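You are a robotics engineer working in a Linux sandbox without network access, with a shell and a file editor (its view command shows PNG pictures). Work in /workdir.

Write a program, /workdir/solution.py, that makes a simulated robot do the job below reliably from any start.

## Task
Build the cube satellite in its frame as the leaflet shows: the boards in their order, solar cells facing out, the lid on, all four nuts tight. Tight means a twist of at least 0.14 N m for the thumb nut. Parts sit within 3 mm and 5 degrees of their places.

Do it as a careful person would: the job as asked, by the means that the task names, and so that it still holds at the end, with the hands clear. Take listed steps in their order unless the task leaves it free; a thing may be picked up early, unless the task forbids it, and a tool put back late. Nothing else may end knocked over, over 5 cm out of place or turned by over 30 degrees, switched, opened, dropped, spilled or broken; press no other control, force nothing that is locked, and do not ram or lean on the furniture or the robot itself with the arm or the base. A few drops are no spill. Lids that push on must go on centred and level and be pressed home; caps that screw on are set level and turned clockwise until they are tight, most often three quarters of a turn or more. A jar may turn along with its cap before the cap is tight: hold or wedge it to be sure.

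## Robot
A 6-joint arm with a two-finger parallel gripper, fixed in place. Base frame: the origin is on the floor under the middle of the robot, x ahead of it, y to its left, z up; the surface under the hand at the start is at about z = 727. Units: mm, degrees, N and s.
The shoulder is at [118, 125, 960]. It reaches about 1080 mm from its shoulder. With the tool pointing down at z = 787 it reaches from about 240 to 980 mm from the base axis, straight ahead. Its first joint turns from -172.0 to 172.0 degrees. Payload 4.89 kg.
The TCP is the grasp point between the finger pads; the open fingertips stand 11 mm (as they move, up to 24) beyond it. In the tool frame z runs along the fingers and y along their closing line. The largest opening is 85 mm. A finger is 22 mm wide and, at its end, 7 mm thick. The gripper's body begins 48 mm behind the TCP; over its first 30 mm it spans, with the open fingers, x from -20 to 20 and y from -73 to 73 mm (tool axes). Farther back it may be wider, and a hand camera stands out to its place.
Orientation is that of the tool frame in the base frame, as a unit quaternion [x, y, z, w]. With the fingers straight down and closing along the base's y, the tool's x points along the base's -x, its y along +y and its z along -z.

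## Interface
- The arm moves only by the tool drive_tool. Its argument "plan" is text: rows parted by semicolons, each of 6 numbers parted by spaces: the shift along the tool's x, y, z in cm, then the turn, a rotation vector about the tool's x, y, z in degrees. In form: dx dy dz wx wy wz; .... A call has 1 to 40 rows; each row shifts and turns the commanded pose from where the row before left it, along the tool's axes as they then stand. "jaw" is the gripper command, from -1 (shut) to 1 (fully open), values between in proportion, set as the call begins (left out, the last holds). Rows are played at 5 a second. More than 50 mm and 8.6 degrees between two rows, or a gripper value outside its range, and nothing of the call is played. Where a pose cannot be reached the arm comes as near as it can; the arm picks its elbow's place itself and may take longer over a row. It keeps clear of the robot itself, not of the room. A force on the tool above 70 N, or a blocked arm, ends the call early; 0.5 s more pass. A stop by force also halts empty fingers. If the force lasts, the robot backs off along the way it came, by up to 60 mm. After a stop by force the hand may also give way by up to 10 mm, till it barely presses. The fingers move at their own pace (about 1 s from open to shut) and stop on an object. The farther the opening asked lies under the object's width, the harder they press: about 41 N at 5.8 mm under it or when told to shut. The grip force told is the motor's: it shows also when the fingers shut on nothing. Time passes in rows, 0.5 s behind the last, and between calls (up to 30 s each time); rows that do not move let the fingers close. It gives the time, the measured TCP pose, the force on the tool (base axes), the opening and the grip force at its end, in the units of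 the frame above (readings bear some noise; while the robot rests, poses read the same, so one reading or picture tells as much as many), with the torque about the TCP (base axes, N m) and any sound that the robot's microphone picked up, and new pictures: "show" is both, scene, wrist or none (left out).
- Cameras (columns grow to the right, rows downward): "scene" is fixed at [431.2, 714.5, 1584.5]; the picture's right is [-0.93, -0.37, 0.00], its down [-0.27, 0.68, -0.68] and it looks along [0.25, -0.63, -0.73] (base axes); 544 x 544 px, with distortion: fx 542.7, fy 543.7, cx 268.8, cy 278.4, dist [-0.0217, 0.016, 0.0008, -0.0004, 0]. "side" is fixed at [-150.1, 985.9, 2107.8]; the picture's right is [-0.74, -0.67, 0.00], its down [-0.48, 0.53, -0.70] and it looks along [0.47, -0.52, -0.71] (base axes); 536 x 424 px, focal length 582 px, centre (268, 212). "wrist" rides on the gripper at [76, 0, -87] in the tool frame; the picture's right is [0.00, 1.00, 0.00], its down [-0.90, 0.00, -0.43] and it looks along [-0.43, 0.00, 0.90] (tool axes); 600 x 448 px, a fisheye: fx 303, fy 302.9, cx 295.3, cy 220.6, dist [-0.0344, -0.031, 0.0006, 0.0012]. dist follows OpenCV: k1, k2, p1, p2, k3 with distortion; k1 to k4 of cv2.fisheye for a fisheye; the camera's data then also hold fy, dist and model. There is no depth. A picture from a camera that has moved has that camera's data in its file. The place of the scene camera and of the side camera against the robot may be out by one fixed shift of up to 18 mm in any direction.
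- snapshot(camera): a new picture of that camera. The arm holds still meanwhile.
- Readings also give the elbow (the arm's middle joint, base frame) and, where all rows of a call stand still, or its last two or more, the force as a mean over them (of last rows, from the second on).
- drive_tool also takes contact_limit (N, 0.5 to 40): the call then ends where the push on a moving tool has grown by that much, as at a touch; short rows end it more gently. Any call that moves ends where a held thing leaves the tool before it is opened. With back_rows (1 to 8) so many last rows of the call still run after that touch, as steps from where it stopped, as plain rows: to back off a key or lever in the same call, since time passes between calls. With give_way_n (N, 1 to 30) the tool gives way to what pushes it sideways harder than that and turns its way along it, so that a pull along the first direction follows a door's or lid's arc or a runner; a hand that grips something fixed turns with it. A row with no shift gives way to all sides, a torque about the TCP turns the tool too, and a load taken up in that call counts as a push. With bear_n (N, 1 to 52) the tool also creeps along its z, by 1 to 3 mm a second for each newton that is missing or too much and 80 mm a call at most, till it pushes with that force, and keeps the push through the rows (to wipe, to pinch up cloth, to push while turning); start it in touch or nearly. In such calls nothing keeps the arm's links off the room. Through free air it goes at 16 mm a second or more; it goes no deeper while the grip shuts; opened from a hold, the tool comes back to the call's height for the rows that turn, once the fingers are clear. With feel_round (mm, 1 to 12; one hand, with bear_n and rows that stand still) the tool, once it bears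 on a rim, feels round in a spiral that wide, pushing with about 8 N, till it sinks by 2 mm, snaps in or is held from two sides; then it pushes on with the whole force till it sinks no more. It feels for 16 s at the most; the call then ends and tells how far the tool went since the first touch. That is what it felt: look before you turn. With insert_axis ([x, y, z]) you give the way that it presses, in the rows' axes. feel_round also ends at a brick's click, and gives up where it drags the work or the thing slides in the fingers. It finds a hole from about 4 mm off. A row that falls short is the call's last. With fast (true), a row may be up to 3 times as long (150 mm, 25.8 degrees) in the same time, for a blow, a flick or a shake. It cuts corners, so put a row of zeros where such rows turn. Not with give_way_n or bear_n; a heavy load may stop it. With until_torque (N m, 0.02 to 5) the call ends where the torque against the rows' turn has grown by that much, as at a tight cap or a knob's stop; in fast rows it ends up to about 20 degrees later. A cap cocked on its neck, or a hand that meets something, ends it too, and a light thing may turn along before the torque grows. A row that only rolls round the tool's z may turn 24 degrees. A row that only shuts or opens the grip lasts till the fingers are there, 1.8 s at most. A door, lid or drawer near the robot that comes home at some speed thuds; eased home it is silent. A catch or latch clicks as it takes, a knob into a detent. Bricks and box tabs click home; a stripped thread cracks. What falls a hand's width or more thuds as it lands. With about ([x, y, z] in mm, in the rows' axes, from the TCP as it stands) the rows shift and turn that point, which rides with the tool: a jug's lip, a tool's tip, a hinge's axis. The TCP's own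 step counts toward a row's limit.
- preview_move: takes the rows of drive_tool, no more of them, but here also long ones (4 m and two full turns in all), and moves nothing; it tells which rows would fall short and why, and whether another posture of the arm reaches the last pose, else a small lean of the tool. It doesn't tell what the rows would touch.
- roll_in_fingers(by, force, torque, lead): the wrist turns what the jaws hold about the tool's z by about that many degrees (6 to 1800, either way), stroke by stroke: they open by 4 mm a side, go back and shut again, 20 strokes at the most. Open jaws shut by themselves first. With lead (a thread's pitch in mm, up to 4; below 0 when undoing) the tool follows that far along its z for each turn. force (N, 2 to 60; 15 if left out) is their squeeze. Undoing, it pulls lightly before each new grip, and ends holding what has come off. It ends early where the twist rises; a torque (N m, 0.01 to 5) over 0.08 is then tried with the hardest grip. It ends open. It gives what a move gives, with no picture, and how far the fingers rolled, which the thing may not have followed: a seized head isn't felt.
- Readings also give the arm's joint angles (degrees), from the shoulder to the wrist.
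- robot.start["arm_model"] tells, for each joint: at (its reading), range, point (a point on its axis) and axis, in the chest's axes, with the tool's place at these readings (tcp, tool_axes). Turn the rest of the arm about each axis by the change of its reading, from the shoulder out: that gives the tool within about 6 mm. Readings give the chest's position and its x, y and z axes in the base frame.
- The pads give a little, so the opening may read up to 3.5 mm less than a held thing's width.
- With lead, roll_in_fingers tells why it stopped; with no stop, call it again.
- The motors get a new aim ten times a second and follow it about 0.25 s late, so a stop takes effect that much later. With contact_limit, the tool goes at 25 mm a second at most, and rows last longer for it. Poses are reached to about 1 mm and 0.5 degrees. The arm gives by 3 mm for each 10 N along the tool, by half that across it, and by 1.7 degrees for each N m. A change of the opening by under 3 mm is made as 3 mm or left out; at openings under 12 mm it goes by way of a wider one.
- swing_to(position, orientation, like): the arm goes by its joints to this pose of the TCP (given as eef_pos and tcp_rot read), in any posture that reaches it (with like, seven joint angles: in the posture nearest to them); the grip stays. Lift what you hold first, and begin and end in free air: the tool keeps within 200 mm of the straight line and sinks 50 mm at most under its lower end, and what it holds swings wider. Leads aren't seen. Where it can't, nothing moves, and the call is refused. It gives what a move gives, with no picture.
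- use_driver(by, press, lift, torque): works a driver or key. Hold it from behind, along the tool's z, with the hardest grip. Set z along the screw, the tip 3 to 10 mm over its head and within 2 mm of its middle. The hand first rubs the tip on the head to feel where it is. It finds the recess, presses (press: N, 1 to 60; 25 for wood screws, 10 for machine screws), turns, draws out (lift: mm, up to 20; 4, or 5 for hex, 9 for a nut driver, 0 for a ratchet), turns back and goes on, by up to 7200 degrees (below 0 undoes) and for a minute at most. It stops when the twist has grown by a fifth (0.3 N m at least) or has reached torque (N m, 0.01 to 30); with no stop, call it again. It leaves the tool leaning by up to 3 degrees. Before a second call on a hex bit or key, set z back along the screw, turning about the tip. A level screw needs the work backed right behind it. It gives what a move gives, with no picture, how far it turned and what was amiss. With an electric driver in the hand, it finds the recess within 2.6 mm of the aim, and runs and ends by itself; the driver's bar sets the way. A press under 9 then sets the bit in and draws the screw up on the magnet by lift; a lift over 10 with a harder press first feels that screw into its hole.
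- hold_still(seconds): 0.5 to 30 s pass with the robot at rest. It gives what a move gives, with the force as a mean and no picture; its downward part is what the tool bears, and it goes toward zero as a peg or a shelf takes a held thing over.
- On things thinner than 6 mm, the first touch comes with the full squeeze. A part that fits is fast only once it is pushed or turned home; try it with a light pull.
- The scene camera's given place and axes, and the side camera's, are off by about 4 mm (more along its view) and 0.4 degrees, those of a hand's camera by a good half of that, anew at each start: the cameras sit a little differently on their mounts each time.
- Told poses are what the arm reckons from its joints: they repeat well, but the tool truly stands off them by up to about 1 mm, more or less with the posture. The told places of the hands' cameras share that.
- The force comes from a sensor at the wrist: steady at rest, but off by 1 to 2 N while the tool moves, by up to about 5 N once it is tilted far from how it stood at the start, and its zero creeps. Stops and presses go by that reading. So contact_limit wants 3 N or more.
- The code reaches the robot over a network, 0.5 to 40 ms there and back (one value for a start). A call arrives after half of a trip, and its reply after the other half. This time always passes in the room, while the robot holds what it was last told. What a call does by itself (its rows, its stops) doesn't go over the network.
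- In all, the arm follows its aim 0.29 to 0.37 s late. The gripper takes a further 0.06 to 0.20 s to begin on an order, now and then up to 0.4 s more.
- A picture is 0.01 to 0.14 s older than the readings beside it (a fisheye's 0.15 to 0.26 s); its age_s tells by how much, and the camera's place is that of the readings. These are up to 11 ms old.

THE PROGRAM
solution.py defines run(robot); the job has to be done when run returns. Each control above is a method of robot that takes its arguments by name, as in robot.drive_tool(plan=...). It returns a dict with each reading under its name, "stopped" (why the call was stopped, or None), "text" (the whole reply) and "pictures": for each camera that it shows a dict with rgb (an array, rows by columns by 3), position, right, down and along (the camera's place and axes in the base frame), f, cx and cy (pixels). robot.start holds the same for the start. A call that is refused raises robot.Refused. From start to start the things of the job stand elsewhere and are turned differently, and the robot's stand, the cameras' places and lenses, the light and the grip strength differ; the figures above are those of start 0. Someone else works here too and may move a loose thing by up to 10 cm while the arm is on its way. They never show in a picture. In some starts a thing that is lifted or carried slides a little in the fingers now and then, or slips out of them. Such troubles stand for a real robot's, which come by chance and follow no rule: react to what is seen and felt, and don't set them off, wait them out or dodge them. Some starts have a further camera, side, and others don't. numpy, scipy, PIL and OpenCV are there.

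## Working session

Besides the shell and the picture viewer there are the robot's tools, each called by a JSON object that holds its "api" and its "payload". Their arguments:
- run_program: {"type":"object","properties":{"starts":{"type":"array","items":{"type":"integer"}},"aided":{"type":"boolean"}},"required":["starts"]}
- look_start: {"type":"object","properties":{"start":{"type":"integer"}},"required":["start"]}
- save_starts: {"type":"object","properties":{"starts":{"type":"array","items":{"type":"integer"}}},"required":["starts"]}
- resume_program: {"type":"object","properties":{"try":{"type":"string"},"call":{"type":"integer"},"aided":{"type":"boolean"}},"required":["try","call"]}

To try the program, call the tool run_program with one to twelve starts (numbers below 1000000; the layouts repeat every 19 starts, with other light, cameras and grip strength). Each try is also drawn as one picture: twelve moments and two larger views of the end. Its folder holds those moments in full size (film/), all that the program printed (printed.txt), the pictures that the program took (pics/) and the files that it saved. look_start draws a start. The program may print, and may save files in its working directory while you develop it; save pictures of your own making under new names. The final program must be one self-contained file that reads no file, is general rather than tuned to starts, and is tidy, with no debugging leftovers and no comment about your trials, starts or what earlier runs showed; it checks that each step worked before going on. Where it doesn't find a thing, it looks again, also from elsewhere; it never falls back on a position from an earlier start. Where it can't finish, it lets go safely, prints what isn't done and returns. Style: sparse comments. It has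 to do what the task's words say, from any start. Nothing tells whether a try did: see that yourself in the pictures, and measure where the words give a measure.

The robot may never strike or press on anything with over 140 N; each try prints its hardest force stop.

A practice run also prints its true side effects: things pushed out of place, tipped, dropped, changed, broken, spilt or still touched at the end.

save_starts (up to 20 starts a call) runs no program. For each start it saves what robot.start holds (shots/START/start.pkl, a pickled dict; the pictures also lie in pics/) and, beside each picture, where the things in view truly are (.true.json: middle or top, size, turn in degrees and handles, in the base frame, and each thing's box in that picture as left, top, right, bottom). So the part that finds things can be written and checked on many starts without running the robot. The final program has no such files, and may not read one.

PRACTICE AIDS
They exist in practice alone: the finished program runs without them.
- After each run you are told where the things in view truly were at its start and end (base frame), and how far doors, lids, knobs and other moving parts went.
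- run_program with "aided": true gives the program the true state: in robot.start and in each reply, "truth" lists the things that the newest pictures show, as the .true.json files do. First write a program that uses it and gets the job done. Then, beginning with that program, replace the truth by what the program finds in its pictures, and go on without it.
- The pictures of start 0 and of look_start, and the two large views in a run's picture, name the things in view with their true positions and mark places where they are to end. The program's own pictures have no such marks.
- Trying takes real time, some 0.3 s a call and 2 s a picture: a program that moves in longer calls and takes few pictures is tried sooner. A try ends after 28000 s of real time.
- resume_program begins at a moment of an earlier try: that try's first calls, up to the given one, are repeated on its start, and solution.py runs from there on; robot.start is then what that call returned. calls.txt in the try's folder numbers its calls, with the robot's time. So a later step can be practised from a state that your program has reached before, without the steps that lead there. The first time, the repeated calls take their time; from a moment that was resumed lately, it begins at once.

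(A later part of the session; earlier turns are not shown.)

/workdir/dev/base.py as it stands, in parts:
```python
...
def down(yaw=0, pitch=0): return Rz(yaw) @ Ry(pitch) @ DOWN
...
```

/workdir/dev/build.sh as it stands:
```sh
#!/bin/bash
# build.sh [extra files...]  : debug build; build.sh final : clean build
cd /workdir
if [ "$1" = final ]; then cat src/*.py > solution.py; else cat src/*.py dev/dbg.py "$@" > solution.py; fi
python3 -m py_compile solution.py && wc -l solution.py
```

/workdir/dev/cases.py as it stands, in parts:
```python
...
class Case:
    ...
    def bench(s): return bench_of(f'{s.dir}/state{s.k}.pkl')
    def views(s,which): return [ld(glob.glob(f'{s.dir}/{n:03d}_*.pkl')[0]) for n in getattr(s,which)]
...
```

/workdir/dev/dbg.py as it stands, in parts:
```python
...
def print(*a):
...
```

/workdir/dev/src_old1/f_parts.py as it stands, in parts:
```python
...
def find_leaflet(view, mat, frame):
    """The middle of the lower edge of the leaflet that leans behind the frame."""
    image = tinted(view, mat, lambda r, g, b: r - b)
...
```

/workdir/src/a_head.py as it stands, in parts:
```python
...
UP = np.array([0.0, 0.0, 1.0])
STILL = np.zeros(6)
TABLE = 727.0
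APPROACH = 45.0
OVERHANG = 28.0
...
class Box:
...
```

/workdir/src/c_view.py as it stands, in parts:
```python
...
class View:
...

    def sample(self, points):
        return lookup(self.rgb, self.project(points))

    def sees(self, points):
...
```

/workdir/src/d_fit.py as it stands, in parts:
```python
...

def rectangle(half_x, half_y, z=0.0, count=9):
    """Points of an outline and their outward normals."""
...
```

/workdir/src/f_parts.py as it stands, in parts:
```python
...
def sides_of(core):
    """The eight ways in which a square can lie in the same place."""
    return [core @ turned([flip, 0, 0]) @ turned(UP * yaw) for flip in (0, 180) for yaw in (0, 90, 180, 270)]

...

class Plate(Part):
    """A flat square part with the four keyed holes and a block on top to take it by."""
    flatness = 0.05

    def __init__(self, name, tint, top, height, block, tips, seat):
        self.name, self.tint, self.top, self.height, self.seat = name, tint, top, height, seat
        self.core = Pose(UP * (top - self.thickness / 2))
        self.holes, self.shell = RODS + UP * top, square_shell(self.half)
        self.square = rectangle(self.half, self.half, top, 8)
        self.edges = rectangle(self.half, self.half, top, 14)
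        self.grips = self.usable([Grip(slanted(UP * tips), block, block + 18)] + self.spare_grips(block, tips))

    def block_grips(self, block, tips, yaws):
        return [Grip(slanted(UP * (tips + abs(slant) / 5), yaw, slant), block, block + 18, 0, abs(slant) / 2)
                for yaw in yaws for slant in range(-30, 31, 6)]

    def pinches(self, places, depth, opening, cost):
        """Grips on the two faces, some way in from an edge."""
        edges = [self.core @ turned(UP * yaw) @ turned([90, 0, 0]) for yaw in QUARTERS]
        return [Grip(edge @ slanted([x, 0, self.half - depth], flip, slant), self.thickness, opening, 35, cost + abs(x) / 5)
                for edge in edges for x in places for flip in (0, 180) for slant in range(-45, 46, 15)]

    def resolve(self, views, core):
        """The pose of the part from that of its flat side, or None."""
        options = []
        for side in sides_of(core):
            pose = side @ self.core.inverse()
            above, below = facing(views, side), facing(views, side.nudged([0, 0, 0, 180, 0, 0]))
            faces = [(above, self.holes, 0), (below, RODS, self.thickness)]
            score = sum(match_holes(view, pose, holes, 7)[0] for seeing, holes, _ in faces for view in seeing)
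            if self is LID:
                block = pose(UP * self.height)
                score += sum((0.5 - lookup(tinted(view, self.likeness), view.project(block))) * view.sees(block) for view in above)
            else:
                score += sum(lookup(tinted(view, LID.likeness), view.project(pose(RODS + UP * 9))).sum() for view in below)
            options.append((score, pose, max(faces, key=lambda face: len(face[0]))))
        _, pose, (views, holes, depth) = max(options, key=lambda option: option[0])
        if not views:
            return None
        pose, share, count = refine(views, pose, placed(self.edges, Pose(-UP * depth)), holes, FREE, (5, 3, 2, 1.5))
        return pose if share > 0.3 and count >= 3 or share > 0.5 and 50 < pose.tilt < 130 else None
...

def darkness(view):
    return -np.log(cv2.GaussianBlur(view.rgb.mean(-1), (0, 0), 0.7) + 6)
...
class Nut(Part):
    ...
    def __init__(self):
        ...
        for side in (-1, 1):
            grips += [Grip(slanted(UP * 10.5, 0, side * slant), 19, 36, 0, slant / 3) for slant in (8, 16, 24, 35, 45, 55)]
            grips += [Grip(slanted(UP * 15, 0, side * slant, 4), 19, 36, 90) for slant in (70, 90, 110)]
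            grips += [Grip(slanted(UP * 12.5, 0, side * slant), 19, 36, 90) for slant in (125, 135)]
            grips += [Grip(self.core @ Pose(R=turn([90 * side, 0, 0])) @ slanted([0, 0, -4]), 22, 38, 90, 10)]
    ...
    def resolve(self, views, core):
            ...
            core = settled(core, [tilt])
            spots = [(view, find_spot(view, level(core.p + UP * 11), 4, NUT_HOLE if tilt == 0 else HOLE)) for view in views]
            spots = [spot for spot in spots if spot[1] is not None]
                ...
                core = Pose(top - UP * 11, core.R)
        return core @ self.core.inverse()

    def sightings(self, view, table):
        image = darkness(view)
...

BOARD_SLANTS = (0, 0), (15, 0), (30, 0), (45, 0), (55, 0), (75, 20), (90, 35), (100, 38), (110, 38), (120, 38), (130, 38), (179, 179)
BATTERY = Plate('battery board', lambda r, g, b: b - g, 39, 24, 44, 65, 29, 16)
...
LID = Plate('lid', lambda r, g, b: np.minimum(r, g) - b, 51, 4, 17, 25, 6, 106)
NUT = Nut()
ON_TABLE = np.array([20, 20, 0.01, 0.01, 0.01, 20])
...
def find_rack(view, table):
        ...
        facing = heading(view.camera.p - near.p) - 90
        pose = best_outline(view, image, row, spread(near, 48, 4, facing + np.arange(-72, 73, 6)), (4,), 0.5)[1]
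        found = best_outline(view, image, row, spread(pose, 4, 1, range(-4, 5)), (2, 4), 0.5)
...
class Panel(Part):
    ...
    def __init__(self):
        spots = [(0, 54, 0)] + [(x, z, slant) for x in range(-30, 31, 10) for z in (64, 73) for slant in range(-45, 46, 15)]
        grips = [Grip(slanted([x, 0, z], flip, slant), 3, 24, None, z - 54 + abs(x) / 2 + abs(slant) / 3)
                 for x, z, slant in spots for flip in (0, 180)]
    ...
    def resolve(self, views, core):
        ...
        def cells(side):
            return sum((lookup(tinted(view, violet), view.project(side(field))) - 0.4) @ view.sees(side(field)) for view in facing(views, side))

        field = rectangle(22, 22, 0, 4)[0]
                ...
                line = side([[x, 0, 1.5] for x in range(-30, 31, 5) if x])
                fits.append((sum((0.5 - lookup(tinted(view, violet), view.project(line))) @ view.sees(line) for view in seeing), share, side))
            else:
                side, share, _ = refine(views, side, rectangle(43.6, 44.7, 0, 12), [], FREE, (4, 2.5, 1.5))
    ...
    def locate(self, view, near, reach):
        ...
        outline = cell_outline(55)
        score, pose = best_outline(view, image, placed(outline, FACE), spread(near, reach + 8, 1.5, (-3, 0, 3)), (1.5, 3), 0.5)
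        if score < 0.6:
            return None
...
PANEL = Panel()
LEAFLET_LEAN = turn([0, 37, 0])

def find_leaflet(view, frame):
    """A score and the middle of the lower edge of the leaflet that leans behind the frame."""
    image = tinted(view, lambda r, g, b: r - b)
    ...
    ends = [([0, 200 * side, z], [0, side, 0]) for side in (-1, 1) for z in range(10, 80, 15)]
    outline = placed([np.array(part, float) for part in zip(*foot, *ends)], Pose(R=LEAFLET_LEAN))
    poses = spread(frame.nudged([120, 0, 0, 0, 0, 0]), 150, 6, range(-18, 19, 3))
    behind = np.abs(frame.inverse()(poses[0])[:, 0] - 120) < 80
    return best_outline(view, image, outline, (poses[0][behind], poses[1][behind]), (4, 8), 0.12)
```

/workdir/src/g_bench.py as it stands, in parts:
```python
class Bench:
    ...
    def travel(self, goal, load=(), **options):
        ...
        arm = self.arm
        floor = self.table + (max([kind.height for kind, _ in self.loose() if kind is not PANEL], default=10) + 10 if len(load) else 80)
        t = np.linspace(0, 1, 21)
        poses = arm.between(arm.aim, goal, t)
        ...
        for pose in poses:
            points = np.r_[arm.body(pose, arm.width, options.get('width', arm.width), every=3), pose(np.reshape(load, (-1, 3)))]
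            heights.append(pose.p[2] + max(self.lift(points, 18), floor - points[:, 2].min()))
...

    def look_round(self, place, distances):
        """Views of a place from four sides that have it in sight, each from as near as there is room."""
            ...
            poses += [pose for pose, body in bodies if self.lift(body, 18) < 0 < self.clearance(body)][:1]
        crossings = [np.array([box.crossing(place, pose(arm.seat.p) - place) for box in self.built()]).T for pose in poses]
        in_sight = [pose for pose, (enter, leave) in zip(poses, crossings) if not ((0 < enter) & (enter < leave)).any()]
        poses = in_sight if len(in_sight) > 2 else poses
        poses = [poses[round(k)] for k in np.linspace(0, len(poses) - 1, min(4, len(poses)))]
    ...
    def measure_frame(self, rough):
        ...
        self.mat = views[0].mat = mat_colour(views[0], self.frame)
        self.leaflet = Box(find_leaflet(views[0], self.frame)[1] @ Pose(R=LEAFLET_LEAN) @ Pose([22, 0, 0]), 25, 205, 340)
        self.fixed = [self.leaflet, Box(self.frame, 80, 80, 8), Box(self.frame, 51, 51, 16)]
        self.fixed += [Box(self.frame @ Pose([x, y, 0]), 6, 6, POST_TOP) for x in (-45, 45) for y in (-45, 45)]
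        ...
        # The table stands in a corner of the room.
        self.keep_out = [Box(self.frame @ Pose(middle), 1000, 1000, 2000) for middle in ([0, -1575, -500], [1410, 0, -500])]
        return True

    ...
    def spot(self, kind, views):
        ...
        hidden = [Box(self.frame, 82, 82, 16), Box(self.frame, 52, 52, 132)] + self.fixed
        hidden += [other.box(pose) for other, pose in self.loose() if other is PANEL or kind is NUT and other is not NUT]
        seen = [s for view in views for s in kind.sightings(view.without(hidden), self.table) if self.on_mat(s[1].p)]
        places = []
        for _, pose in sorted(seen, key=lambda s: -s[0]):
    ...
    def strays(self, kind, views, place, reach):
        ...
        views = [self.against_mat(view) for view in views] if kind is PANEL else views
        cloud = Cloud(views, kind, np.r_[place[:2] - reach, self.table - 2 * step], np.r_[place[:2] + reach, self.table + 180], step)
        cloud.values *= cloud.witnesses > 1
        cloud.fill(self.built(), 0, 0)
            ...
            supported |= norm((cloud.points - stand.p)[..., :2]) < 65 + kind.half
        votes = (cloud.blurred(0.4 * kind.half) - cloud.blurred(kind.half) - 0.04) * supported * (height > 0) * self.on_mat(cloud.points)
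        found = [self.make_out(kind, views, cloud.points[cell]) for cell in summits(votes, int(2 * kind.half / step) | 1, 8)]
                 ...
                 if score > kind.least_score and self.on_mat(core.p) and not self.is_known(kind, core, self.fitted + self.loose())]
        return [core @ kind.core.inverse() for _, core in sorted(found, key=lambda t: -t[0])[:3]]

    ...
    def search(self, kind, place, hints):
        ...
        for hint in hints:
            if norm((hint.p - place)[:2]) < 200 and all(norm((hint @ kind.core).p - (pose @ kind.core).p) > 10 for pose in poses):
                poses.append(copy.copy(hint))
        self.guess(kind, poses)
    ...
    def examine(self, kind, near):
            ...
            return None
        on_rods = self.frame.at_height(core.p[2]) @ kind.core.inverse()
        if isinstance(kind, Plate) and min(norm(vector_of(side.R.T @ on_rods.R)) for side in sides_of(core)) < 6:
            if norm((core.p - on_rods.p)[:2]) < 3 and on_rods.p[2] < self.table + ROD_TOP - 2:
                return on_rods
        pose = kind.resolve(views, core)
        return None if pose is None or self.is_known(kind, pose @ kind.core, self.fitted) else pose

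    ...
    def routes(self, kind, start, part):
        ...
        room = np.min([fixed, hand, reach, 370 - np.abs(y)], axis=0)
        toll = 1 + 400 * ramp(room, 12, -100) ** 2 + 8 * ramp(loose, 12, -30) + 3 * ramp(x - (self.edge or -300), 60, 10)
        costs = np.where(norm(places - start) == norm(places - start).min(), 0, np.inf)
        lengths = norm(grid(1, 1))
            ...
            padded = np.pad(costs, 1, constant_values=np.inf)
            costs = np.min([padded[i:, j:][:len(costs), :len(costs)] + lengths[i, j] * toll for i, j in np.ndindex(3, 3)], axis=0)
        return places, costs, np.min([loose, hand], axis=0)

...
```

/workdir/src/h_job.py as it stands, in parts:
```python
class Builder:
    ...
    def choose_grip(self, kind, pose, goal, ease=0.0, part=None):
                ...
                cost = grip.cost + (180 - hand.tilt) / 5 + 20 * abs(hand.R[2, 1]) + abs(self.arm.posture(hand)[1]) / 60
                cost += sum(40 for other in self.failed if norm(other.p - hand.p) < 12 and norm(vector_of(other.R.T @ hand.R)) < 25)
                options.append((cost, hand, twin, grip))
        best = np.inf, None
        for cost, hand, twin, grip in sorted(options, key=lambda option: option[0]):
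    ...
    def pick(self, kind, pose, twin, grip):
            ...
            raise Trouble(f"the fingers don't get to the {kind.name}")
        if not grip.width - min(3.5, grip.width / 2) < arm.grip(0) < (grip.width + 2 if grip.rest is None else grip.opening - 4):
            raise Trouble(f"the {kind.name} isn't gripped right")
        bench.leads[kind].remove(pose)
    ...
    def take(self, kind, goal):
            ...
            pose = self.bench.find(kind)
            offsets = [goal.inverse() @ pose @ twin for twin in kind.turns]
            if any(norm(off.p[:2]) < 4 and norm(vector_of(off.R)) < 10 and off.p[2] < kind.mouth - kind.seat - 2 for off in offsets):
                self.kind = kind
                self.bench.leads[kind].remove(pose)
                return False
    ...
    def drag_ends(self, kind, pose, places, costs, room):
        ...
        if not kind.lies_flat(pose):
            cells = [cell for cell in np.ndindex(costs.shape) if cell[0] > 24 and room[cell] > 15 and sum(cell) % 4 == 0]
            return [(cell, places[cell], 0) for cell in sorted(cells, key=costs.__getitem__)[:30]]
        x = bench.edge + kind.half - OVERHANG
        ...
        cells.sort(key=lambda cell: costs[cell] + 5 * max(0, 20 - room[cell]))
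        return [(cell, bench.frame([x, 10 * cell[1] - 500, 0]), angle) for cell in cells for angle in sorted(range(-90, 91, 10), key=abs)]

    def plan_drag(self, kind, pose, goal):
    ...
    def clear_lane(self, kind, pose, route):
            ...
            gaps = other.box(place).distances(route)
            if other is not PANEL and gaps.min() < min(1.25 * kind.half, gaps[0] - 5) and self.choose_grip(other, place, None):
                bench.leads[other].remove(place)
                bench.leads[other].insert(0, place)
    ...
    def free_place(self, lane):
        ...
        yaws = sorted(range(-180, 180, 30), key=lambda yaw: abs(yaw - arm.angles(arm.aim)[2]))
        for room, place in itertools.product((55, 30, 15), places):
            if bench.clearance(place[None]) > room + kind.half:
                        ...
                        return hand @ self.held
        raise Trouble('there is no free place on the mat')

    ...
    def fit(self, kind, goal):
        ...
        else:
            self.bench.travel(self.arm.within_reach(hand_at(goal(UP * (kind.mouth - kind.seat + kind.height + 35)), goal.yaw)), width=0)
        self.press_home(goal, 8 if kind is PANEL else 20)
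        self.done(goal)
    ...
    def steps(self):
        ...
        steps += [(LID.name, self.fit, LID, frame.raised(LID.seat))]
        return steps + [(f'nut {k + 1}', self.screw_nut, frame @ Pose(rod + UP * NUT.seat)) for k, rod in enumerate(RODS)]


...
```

```bash
cd /workdir; python3 - <<'E'
import sys; sys.path.insert(0,'dev')
from ed import *
between('f',"class Plate(Part):","def darkness(view):",'''class Plate(Part):
    """A flat square part with the four keyed holes and a block on top to take it by."""
    flatness, seen_in_hand, hole_in_hand = 0.05, 12, HOLE

    def __init__(self, name, tint, height, block, tips, seat):
        self.name, self.tint, self.height, self.seat = name, tint, height, seat
        self.core = Pose(UP * (self.top - self.thickness / 2))
        self.holes, self.shell = RODS + UP * self.top, square_shell(self.half)
        self.square = rectangle(self.half, self.half, self.top, 8)
        self.edges = self.bare(*rectangle(self.half, self.half, self.top, 14))
        grips = [Grip(slanted(UP * tips), block, block + 18)]
        grips += [Grip(slanted(UP * (tips + abs(slant) / 5), yaw, slant), block, block + 18, 0, abs(slant) / 2)
                  for yaw in self.block_yaws for slant in range(-30, 31, 6)]
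        self.grips = self.usable(grips + self.edge_grips())

    def bare(self, points, normals):
        """The stretches of an outline that nothing on the part stands over."""
        return points, normals

    def pinches(self, places, depth, opening, cost):
        """Grips on the two faces, some way in from an edge."""
        edges = [self.core @ turned(UP * yaw) @ turned([90, 0, 0]) for yaw in QUARTERS]
        return [Grip(edge @ slanted([x, 0, self.half - depth], flip, slant), self.thickness, opening, 35,
                     cost + abs(x) / 5)
                for edge in edges for x in places for flip in (0, 180) for slant in range(-45, 46, 15)]

    def resolve(self, views, core):
        """The pose of the part from that of its flat side, or None."""
        options = []
        for side in sides_of(core):
            pose = side @ self.core.inverse()
            above, below = facing(views, side), facing(views, side @ turned([180, 0, 0]))
            faces = [(above, self.holes, 0), (below, RODS, self.thickness)]
            score = sum(match_holes(view, pose, holes, 7)[0] for seeing, holes, _ in faces for view in seeing)
            options.append((score + self.marks(pose, above, below), pose, max(faces, key=lambda face: len(face[0]))))
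        _, pose, (views, holes, depth) = max(options, key=lambda option: option[0])
        if not views:
            return None
        pose, share, count = refine(views, pose, placed(self.edges, Pose(-UP * depth)), holes, FREE, (5, 3, 2, 1.5))
        return pose if share > 0.3 and count >= 3 or share > 0.5 and 50 < pose.tilt < 130 else None

    def sightings(self, view, table):
        """Rough places of what has the part's colour and shape, with a score."""
        image = tinted(view, self.tint)
        places = table_below(view, table + self.top, 4)
        amount = np.clip(view.sample(places, image * view.clear), 0, 0.5)
        likeness = ring_mean(amount, 22, self.half, 4) - ring_mean(amount, 1.45 * self.half, 1.9 * self.half, 4)
        found = []
        for cell in summits(likeness - 0.04, 15, 3):
            poses = spread(level(places[cell]).at_height(table), 16, 4, range(0, 90, 6))
            found.append(best_outline(view, image, self.square, poses, (3, 6), 0.15))
        return [(score, pose) for score, pose in found if score > 0.4]

    def locate(self, view, near, reach):
        """The pose of the part if it lies near a place, else None."""
        image = tinted(view, self.tint)
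        score, pose = best_outline(view, image, self.square, spread(near, reach, 3, range(0, 90, 5)), (3, 6), 0.15)
        if score < 0.4:
            return None
        pose = best_outline(view, image, self.square, spread(pose, 3, 1, range(-4, 5)), (1.5,), 0.3)[1]
        pose = refine([view], pose, self.square, [], ON_TABLE, (2.5,))[0]
        sides = [(*match_holes(view, side, self.holes, 7), side) for side in sides_of(pose)[:4]]
        (score, shift, side), second = sorted(sides, key=lambda t: -t[0])[:2]
        if score < max(2.7, second[0] + 0.6):
            return None
        pose, share, holes = refine([view], side @ shift, self.edges, self.holes, ON_TABLE, (2, 1.5))
        return level(pose.p, pose.yaw) if holes >= 3 and share > 0.4 else None

    def in_hand(self, view, expected):
        """Where the held part sits in the tool's axes, or None if it isn't made out."""
        points, normals = rectangle(self.half, self.half, self.top, 22)
        front = points[:, 0] < self.seen_in_hand
        fits = [refine([view], (view.tool @ expected).raised(-sag), (points[front], normals[front]), self.holes[[1, 3]],
                       IN_FINGERS, (3, 2, 1.2), self.hole_in_hand) for sag in (0, 3, 6, 10)]
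        pose, share, holes = max(fits, key=lambda fit: fit[1] + 0.2 * fit[2])
        if share + 0.2 * holes < 0.75:
            return None
        pose = view.tool.inverse() @ pose
        slide = pose.p - expected.p
        return pose if slide[2] > 1.2 or abs(slide[0]) > 1.2 else expected


class Board(Plate):
    half, top, thickness, most_drop, block_yaws = 39, 24, 2, 36, (0, 180)
    # Slants of a grip from edge to edge, each with the tilt at which the board is then put down.
    spans = ((0, 0), (15, 0), (30, 0), (45, 0), (55, 0), (75, 20), (90, 35),
             (100, 38), (110, 38), (120, 38), (130, 38), (179, 179))

    def bare(self, points, normals):
        keep = (normals[:, 0] <= 0) | (np.abs(points[:, 1]) >= 24)
        return points[keep], normals[keep]

    def edge_grips(self):
        grips = [Grip(slanted(self.core.p, yaw, side * slant, 3 + 8 * abs(np.cos(np.radians(slant)))), 78, 85, rest,
                      30 + (yaw % 180) * rest / 70)
                 for yaw in QUARTERS for side in (-1, 1) for slant, rest in self.spans]
        return grips + self.pinches([0], 14, 34, 60)

    def likeness(self, r, g, b):
        return ramp(self.tint(r, g, b), 0.08, 0.22)

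    def marks(self, pose, above, below):
        """How well the brass spacers show where a pose would have them."""
        return sum(view.sample(pose(RODS + UP * 9), tinted(view, LID.likeness)).sum() for view in below)


class Battery(Board):
    seen_in_hand = -18

    def bare(self, points, normals):
        keep = np.abs(points[:, 0]) >= 24
        return super().bare(points[keep], normals[keep])

    def likeness(self, r, g, b):
        return violet(r, g, b)


class Lid(Plate):
    half, top, thickness, block_yaws, hole_in_hand = 51, 4, 4, QUARTERS, (*HOLE[:2], False)

    def edge_grips(self):
        return self.pinches([-30, 0, 30], 18, 24, 0)

    def solids(self, pose):
        return [Box(pose, self.half, self.half, self.top), Box(pose, 13, 13, self.height)]

    def lies_flat(self, pose):
        return pose.tilt > 90

    def likeness(self, r, g, b):
        return ramp(self.tint(r, g, b), 0.18, 0.3)

    def marks(self, pose, above, below):
        """How well the white block shows where a pose would have it."""
        return sum(vote(view, pose([UP * self.height]), self.likeness, 0.5) for view in above) * -1


''')
sub('f'," for view in above) * -1\n"," for view in above)\n")
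sub('f',"return sum(vote(view, pose([UP * self.height])","return -sum(vote(view, pose([UP * self.height])")
sub('d',"def rectangle(half_x",'''def vote(view, points, tint, par):
    """By how much the points that a view sees have more of a colour than par, in sum."""
    return (view.sample(points, tinted(view, tint)) - par) @ view.sees(points)


def rectangle(half_x''')
sub('c',"""    def sample(self, points):
        return lookup(self.rgb, self.project(points))
""","""    def sample(self, points, image=None):
        return lookup(self.rgb if image is None else image, self.project(points))
""")
sub('a',"STILL = np.zeros(6)\n","STILL = np.zeros(6)\nQUARTERS = 0, 90, 180, 270\n")
sub('f',"for flip in (0, 180) for yaw in (0, 90, 180, 270)]","for flip in (0, 180) for yaw in QUARTERS]")
between('f',"BOARD_SLANTS = ","NUT = Nut()","""BATTERY = Battery('battery board', lambda r, g, b: b - g, height=44, block=65, tips=29, seat=16)
COMPUTER = Board('computer board', lambda r, g, b: g - np.maximum(r, b), height=40, block=38, tips=27, seat=40)
RADIO = Board('radio board', lambda r, g, b: r - np.maximum(g, b) - np.abs(g - b), height=39, block=40, tips=27, seat=64)
LID = Lid('lid', lambda r, g, b: np.minimum(r, g) - b, height=17, block=25, tips=6, seat=106)
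""")
sub('f',"r - np.maximum(g, b) - np.abs(g - b), height=39","r - np.maximum(g, b) - abs(g - b), height=39")
# nut
sub('f',"""            grips += [Grip(slanted(UP * 10.5, 0, side * slant), 19, 36, 0, slant / 3) for slant in (8, 16, 24, 35, 45, 55)]
""","""            grips += [Grip(slanted(UP * 10.5, 0, side * slant), 19, 36, 0, slant / 3)
                      for slant in (8, 16, 24, 35, 45, 55)]
""")
between('f',"            spots = [(view, find_spot(view, level(core.p + UP * 11)","        return core @ self.core.inverse()\n\n    def sightings","""            top = core.p + UP * 11
            spots = [(view, find_spot(view, level(top), 4, NUT_HOLE if tilt == 0 else HOLE)) for view in views]
            spots = [spot for spot in spots if spot[1] is not None]
            if tilt != 90 and len(spots) > 1:
                fit = least_squares(lambda x: np.ravel([view.project(x) - pixel for view, pixel in spots]), top,
                                    loss='soft_l1')
                core = Pose(fit.x - UP * 11, core.R)
""")
sub('f',"""        spots = [(0, 54, 0)] + [(x, z, slant) for x in range(-30, 31, 10) for z in (64, 73) for slant in range(-45, 46, 15)]
""","""        spots = [(0, 54, 0), *itertools.product(range(-30, 31, 10), (64, 73), range(-45, 46, 15))]
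""")
sub('f',"""            return sum((lookup(tinted(view, violet), view.project(side(field))) - 0.4) @ view.sees(side(field)) for view in facing(views, side))
""","""            return sum(vote(view, side(field), violet, 0.4) for view in facing(views, side))
""")
sub('f',"""                fits.append((sum((0.5 - lookup(tinted(view, violet), view.project(line))) @ view.sees(line) for view in seeing), share, side))
""","""                fits.append((-sum(vote(view, line, violet, 0.5) for view in seeing), share, side))
""")
sub('f',"""        score, pose = best_outline(view, image, placed(outline, FACE), spread(near, reach + 8, 1.5, (-3, 0, 3)), (1.5, 3), 0.5)
""","""        poses = spread(near, reach + 8, 1.5, (-3, 0, 3))
        score, pose = best_outline(view, image, placed(outline, FACE), poses, (1.5, 3), 0.5)
""")
E
grep -n "lookup(\|Pose(R=turn\|\[\*places\[cell\]" src/*.py | cut -c5-170
```

```text
a_head.py:95:    return Pose(R=turn(vector))
c_view.py:3:def lookup(image, uv):
c_view.py:51:        return lookup(self.rgb if image is None else image, self.project(points))
c_view.py:55:        seen = lookup(self.clear, pixels) > 0.5
c_view.py:58:        return seen & (lookup(self.depth, pixels / 2) > norm(points - self.camera.p) - 2)
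d_fit.py:50:    inner, outer = np.split(lookup(image, pixels), 2, axis=1)
d_fit.py:51:    seen = np.minimum(*np.split(lookup(view.clear, pixels), 2, axis=1))
d_fit.py:164:        shares = np.array([lookup(tinted(view, kind.likeness), view.project(self.points)) for view in views])
e_frame.py:17:    below = lookup(pale, view.project(places))
f_parts.py:240:    turns = [Pose(R=turn(UP * yaw)) for yaw in range(0, 360, 15)]
f_parts.py:251:            grips += [Grip(self.core @ Pose(R=turn([90 * side, 0, 0])) @ slanted([0, 0, -4]), 22, 38, 90, 10)]
f_parts.py:281:        below = lookup(image, view.project(places))
f_parts.py:286:            poses = spread(level([*places[cell][:2], table]), 4, 1)
f_parts.py:288:            around = lookup(image, view.project(pose(circle(21, 15)[0])))
f_parts.py:337:    likeness = ring_mean(np.clip(lookup(image * view.clear, view.project(places)) - 0.5, 0, 0.5), 0, 80, 5)
f_parts.py:341:        near = level([*places[cell][:2], table + 5])
g_bench.py:71:            tries = [arm.within_reach(level(place, yaw) @ Pose(R=turn([0, -15, 0])) @ hand_at(UP * d), 8, d) for d in distances]
```

```bash
cd /workdir; python3 - <<'E'
import sys; sys.path.insert(0,'dev')
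from ed import *
sub('d',"lookup(tinted(view, kind.likeness), view.project(self.points))","view.sample(self.points, tinted(view, kind.likeness))")
sub('e',"lookup(pale, view.project(places))","view.sample(places, pale)")
sub('f',"turns = [Pose(R=turn(UP * yaw)) for","turns = [turned(UP * yaw) for")
sub('f',"self.core @ Pose(R=turn([90 * side, 0, 0]))","self.core @ turned([90 * side, 0, 0])")
sub('f',"below = lookup(image, view.project(places))","below = view.sample(places, image)")
sub('f',"spread(level([*places[cell][:2], table]), 4, 1)","spread(level(places[cell]).at_height(table), 4, 1)")
sub('f',"lookup(image, view.project(pose(circle(21, 15)[0])))","view.sample(pose(circle(21, 15)[0]), image)")
sub('f',"lookup(image * view.clear, view.project(places)) - 0.5","view.sample(places, image * view.clear) - 0.5")
sub('f',"near = level([*places[cell][:2], table + 5])\n        facing = heading","near = level(places[cell]).at_height(table + 5)\n        ahead = heading")
sub('f',"facing + np.arange(-72, 73, 6)","ahead + np.arange(-72, 73, 6)")
# bench
between('g',"        floor = self.table + (max([kind","        t = np.linspace(0, 1, 21)","""        tallest = max([kind.height for kind, _ in self.loose() if kind is not PANEL], default=10)
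        floor = self.table + (tallest + 10 if len(load) else 80)
        widths = arm.width, options.get('width', arm.width)
""")
sub('g',"arm.body(pose, arm.width, options.get('width', arm.width), every=3)","arm.body(pose, *widths, every=3)")
sub('g',"""            tries = [arm.within_reach(level(place, yaw) @ Pose(R=turn([0, -15, 0])) @ hand_at(UP * d), 8, d) for d in distances]
""","""            side = level(place, yaw) @ turned([0, -15, 0])
            tries = [arm.within_reach(side @ hand_at(UP * distance), 8, distance) for distance in distances]
""")
between('g',"        crossings = [np.array([box.crossing(place","        poses = in_sight if","""        in_sight = [pose for pose in poses if self.in_sight(place, pose(arm.seat.p))]
""")
sub('g',"    def look_round(self, place, distances):","""    def in_sight(self, place, eye):
        return not any(0 < enter < leave for enter, leave in (box.crossing(place, eye - place) for box in self.built()))

    def look_round(self, place, distances):""")
sub('g',"""        self.leaflet = Box(find_leaflet(views[0], self.frame)[1] @ Pose(R=LEAFLET_LEAN) @ Pose([22, 0, 0]), 25, 205, 340)
""","""        self.leaflet = Box(find_leaflet(views[0], self.frame) @ LEAFLET_LEAN @ Pose([22, 0, 0]), 25, 205, 340)
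""")
sub('f',"LEAFLET_LEAN = turn([0, 37, 0])","LEAFLET_LEAN = turned([0, 37, 0])")
sub('f',"zip(*foot, *ends)], Pose(R=LEAFLET_LEAN))","zip(*foot, *ends)], LEAFLET_LEAN)")
sub('f',"(poses[0][behind], poses[1][behind]), (4, 8), 0.12)","(poses[0][behind], poses[1][behind]), (4, 8), 0.12)[1]")
sub('f',"A score and the middle of the lower edge of the leaflet","The middle of the lower edge of the leaflet")
sub('g',"""        self.keep_out = [Box(self.frame @ Pose(middle), 1000, 1000, 2000) for middle in ([0, -1575, -500], [1410, 0, -500])]
""","""        self.keep_out = [Box(self.frame @ Pose([x, y, -500]), 1000, 1000, 2000) for x, y in ((0, -1575), (1410, 0))]
""")
sub('g',"""        hidden += [other.box(pose) for other, pose in self.loose() if other is PANEL or kind is NUT and other is not NUT]
""","""        hidden += [other.box(pose) for other, pose in self.loose()
                   if other is PANEL or kind is NUT and other is not NUT]
""")
sub('g',"""        cloud = Cloud(views, kind, np.r_[place[:2] - reach, self.table - 2 * step], np.r_[place[:2] + reach, self.table + 180], step)
""","""        low, high = np.r_[place[:2] - reach, self.table - 2 * step], np.r_[place[:2] + reach, self.table + 180]
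        cloud = Cloud(views, kind, low, high, step)
""")
between('g',"        votes = (cloud.blurred(0.4","        return [core @ kind.core.inverse() for _","""        possible = supported & (height > 0) & self.on_mat(cloud.points)
        votes = (cloud.blurred(0.4 * kind.half) - cloud.blurred(kind.half) - 0.04) * possible
        found = []
        for cell in summits(votes, int(2 * kind.half / step) | 1, 8):
            score, core = self.make_out(kind, views, cloud.points[cell])
            known = self.is_known(kind, core, self.fitted + self.loose())
            if score > kind.least_score and self.on_mat(core.p) and not known:
                found.append((score - 0.1 * sum(norm(core.p - miss) < 12 for miss in self.misses), core))
""")
sub('g',"""            if norm((hint.p - place)[:2]) < 200 and all(norm((hint @ kind.core).p - (pose @ kind.core).p) > 10 for pose in poses):
""","""            apart = all(norm(hint(kind.core.p) - pose(kind.core.p)) > 10 for pose in poses)
            if apart and norm((hint.p - place)[:2]) < 200:
""")
between('g',"        on_rods = self.frame.at_height(core.p[2])","        pose = kind.resolve(views, core)","""        on_rods = self.frame.at_height(core.p[2]) @ kind.core.inverse()
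        square = min(norm(vector_of(side.R.T @ on_rods.R)) for side in sides_of(core)) < 6
        centred = norm((core.p - on_rods.p)[:2]) < 3
        if isinstance(kind, Plate) and square and centred and on_rods.p[2] < self.table + ROD_TOP - 2:
            return on_rods
""")
sub('g',"""        toll = 1 + 400 * ramp(room, 12, -100) ** 2 + 8 * ramp(loose, 12, -30) + 3 * ramp(x - (self.edge or -300), 60, 10)
""","""        inland = x - (self.edge or -300)
        toll = 1 + 400 * ramp(room, 12, -100) ** 2 + 8 * ramp(loose, 12, -30) + 3 * ramp(inland, 60, 10)
""")
sub('g',"""            costs = np.min([padded[i:, j:][:len(costs), :len(costs)] + lengths[i, j] * toll for i, j in np.ndindex(3, 3)], axis=0)
""","""            costs = np.min([padded[i:i + len(costs), j:j + len(costs)] + lengths[i, j] * toll
                            for i, j in np.ndindex(3, 3)], axis=0)
""")
# job
sub('h',"""                cost += sum(40 for other in self.failed if norm(other.p - hand.p) < 12 and norm(vector_of(other.R.T @ hand.R)) < 25)
""","""                cost += sum(40 for other in self.failed
                            if norm(other.p - hand.p) < 12 and norm(vector_of(other.R.T @ hand.R)) < 25)
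""")
sub('h',"""        if not grip.width - min(3.5, grip.width / 2) < arm.grip(0) < (grip.width + 2 if grip.rest is None else grip.opening - 4):
""","""        widest = grip.width + 2 if grip.rest is None else grip.opening - 4
        if not grip.width - min(3.5, grip.width / 2) < arm.grip(0) < widest:
""")
between('h',"            offsets = [goal.inverse() @ pose @ twin","                self.kind = kind\n                self.bench.leads","""            if any(kind.in_guides(goal.inverse() @ pose @ twin) for twin in kind.turns):
""")
sub('f',"    def lies_flat(self, pose):\n        \"\"\"Whether","""    def in_guides(self, offset):
        \"\"\"Whether a part that stands so against its place is on its rods or in its slots.\"\"\"
        return norm(offset.p[:2]) < 4 and norm(vector_of(offset.R)) < 10 and offset.p[2] < self.mouth - self.seat - 2

    def lies_flat(self, pose):
        \"\"\"Whether""")
sub('h',"""            cells = [cell for cell in np.ndindex(costs.shape) if cell[0] > 24 and room[cell] > 15 and sum(cell) % 4 == 0]
""","""            cells = [(i, j) for i, j in np.argwhere(room > 15) if i > 24 and (i + j) % 4 == 0]
""")
sub('h',"""        return [(cell, bench.frame([x, 10 * cell[1] - 500, 0]), angle) for cell in cells for angle in sorted(range(-90, 91, 10), key=abs)]
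""","""        angles = sorted(range(-90, 91, 10), key=abs)
        return [(cell, bench.frame([x, 10 * cell[1] - 500, 0]), angle) for cell in cells for angle in angles]
""")
sub('h',"""            if other is not PANEL and gaps.min() < min(1.25 * kind.half, gaps[0] - 5) and self.choose_grip(other, place, None):
""","""            in_the_way = gaps.min() < min(1.25 * kind.half, gaps[0] - 5)
            if in_the_way and other is not PANEL and self.choose_grip(other, place, None):
""")
between('h',"        for room, place in itertools.product((55, 30, 15), places):","        raise Trouble('there is no free place","""        upright = isinstance(kind, Plate) and self.rest == 0
        for room, place in itertools.product((55, 30, 15), places):
            if bench.clearance(place[None]) > room + kind.half:
                for yaw in yaws:
                    hand = level(place, yaw) @ attitude
                    hands = [hand, hand @ self.held @ kind.grips[0].hand] if upright else [hand]
                    if (all(arm.reaches(h, 30, 12) and bench.clearance(arm.body(h, 85)) > 12 for h in hands)
                            and bench.top().distances(arm.wrist(hand)).min() > 10
                            and bench.clearance(kind.box(hand @ self.held).points()) > room
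                            and bench.on_mat(place + 130 * hand.R[:, 2], -50)):
                        return hand @ self.held
""")
sub('h',"""            self.bench.travel(self.arm.within_reach(hand_at(goal(UP * (kind.mouth - kind.seat + kind.height + 35)), goal.yaw)), width=0)
""","""            over = hand_at(goal(UP * (kind.mouth - kind.seat + kind.height + 35)), goal.yaw)
            self.bench.travel(self.arm.within_reach(over), width=0)
""")
sub('h',"""        return steps + [(f'nut {k + 1}', self.screw_nut, frame @ Pose(rod + UP * NUT.seat)) for k, rod in enumerate(RODS)]
""","""        steps += [(f'nut {k}', self.screw_nut, frame @ Pose(rod + UP * NUT.seat)) for k, rod in enumerate(RODS, 1)]
        return steps
""")
E
awk 'length>120{print FILENAME":"FNR": "length}' src/*.py
cat > dev/cmp.py <<'E'
import glob, numpy as np, pickle, sys
def load(d):
    g={'__name__':'m'}; exec(compile(''.join(open(f).read() for f in sorted(glob.glob(d+'/*.py'))),d,'exec'),g); return g
A,B=load('dev/src_old4'),load('src')
for n in ('BATTERY','COMPUTER','RADIO','LID','NUT','PANEL'):
    key=lambda g:tuple(np.round(np.r_[g.hand.p,g.hand.R.ravel(),g.width,g.opening,-1 if g.rest is None else g.rest,g.drop,g.cost],4)+0)
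    a,b=A[n],B[n]
    print(n,len(a.grips),sorted(map(key,a.grips))==sorted(map(key,b.grips)),key(a.grips[0])==key(b.grips[0]),[np.allclose(x,y) for x,y in zip(a.shell,b.shell)],
      [np.array_equal(x,y) for x,y in zip(getattr(a,'edges',()),getattr(b,'edges',()))],[k for k in ('half','height','seat','top','thickness','most_drop','flatness','least_score','mouth') if getattr(a,k,0)!=getattr(b,k,0)])
E
python3 dev/cmp.py; cat dev/t15.py | head -40
```

```text
BATTERY 167 True True [True, True] [True, True] []
COMPUTER 167 True True [True, True] [True, True] []
RADIO 167 True True [True, True] [True, True] []
LID 213 True True [True, True] [True, True] []
NUT 26 True True [True, True] [] []
PANEL 324 True True [True, True] [] []
"t15.py run_start state first_pic kind x y z : examine again, verbosely"
from t12 import *
import load
def again(run,state,n,kind,p,show=True):
    b=bench_of(f'/workdir/runs/{run}/state{state}.pkl')
    vs=[ld(glob.glob(f'/workdir/runs/{run}/{k:03d}_*.pkl')[0]) for k in range(n-3,n+1)]
    vs=b.shade([v for v in vs if 'examine' in v.name])
    s,core=b.make_out(kind,vs,b.frame(p))
    r=load.refine
    def spy(*a,**k):
        o=r(*a,**k); print('  refine',len(a[0]),round(o[1],2),o[2],(b.frame.inverse()@o[0]@kind.core).p.round(1),round(o[0].tilt),round(o[0].yaw)); spy.last=o[0]; return o
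    load.refine=spy; spy.last=None
    pose=kind.resolve(vs,core); load.refine=r
    print(run,n,round(s,2),(core.p-b.frame.p).round(),round(core.tilt),pose is not None)
    return [draw(kind,v,pose or spy.last or core@kind.core.inverse(),core.p,240) for v in vs]
if __name__=='__main__':
    ims=[]
    for n in (27,39,49,71): ims+=again('034_start13',0,n,BATTERY,[-2,25,60])
    sheet(ims,4)
```

```bash
cd /workdir; cat > dev/cmp2.py <<'E'
import glob, numpy as np, pickle, re, sys
def load(d):
    g={'__name__':'m'}; exec(compile(''.join(open(f).read() for f in sorted(glob.glob(d+'/*.py'))),d,'exec'),g); return g
A,B=load('dev/src_old4'),load('src')
def view(G,f):
    d=pickle.load(open(f,'rb')); v=G['View'](d['pic'],G['Pose'](d['p'],d['R']),G['Pose'](*d['seat']),d['width']); v.mat=d['mat']; return v,d
def bench(G,f):
    d=pickle.load(open(f,'rb')); kinds={G[k].name:G[k] for k in ('BATTERY','COMPUTER','RADIO','LID','NUT','PANEL')}
    def rich(o):
        if isinstance(o,tuple) and o and isinstance(o[0],str):
            if o[0]=='Pose': return G['Pose'](o[1],o[2])
            if o[0]=='Part': return kinds[o[1]]
            x=G['Box'].__new__(G['Box']); x.pose,x.half=rich(o[1]),o[2]; return x
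        if isinstance(o,list): return [rich(x) for x in o]
        if isinstance(o,dict): return {kinds[k]:rich(v) for k,v in o.items()}
        return o
    b=G['Bench'](None)
    for k,v in d['bench'].items(): setattr(b,k,rich(v))
    return b,kinds
def flat(p): return None if p is None else np.r_[p.p,p.R.ravel()]
def same(a,b): return a is b is None or a is not None and b is not None and np.allclose(a,b,atol=1e-3)
seen={}
for run in sorted(glob.glob('runs/03[567]_start*')):
    pics=[];step=0
    for l in open(run+'/log.txt'):
        if l.startswith('STEP'): step=int(l.split()[1])
        if l.startswith('   PIC'): pics.append(f"{run}/{l.split()[1]}.pkl")
        m=re.match(r'(EXAMINE|STRAYS) (\D+) ',l)
        if m:
            name=m[2].strip(' [('); key=m[1],name
            if seen.get(key,0)>=(5 if m[1]=='EXAMINE' else 1): continue
            seen[key]=seen.get(key,0)+1; out=[]
            for G in (A,B):
                b,kinds=bench(G,f'{run}/state{step}.pkl'); kind=kinds[name]
                vs=b.shade([view(G,f)[0] for f in pics[-4:]])
                if m[1]=='EXAMINE':
                    p=b.frame.p+np.array(re.search(r'\[(.*)\]',l)[1].split(),float)
                    s,core=b.make_out(kind,vs,p); out.append(flat(kind.resolve(vs,core)))
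                else: out.append(np.ravel([flat(p) for p in b.strays(kind,vs,vs[0].tool.p,280)]))
            if not same(*out): print('DIFF',run,l,out)
print(seen)
run='runs/036_start14'; n=0
for f in sorted(glob.glob(run+'/*.pkl')):
    out=[]
    for G in (A,B):
        if 'enter' in f:
            v,d=view(G,f); kinds=bench(G,run+'/state0.pkl')[1]; out.append(flat(kinds[d['kind']].in_hand(v,G['Pose'](*d['held']))))
        elif 'survey' in f:
            v,d=view(G,f); out.append(np.concatenate([flat(p) for k in ('BATTERY','COMPUTER','RADIO','LID','NUT') for s,p in G[k].sightings(v,727)]+[[G['find_rack'](v,727)[0]]]))
        elif 'find_frame' in f: out.append(flat(G['find_frame'](view(G,f)[0],727)))
    if out:
        n+=1
        if not same(*out): print('DIFF',f)
print(n)
E
time python3 dev/cmp2.py
```

```text
{('STRAYS', 'battery board'): 1, ('EXAMINE', 'battery board'): 5, ('STRAYS', 'computer board'): 1, ('EXAMINE', 'computer board'): 5, ('STRAYS', 'radio board'): 1, ('EXAMINE', 'radio board'): 5, ('STRAYS', 'solar panel'): 1, ('EXAMINE', 'solar panel'): 5, ('STRAYS', 'lid'): 1, ('EXAMINE', 'lid'): 5, ('STRAYS', 'thumb nut'): 1, ('EXAMINE', 'thumb nut'): 5}
12
real	3m28.386s
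user	3m17.901s
sys	0m13.986s
```

```bash
cd /workdir; dev/build.sh final; grep -n "open(\|pickle\|truth\|import \|#" solution.py
```

```text
1845 solution.py
2:import contextlib
3:import copy
4:import functools
5:import itertools
6:import re
8:import cv2
9:import numpy as np
10:from scipy import ndimage
11:from scipy.optimize import least_squares
12:from scipy.spatial.transform import Rotation
297:            # The aim can't be read back, so it is averaged from the readings.
349:        # The camera's axes are told more finely than the tool's.
440:# A round spot's radius, that of its surround, and whether it is dark.
638:# Frame axes: x from the FRONT side to the connector, z up from the table.
868:    # Slants of a grip from edge to edge, each with the tilt at which the board is then put down.
1011:# Panel axes: x along its width, y out of the cells, z up from its foot.
1232:        # The table stands in a corner of the room.
1505:        # The pads square the part up; only its place along them depends on where the hand stood.
```

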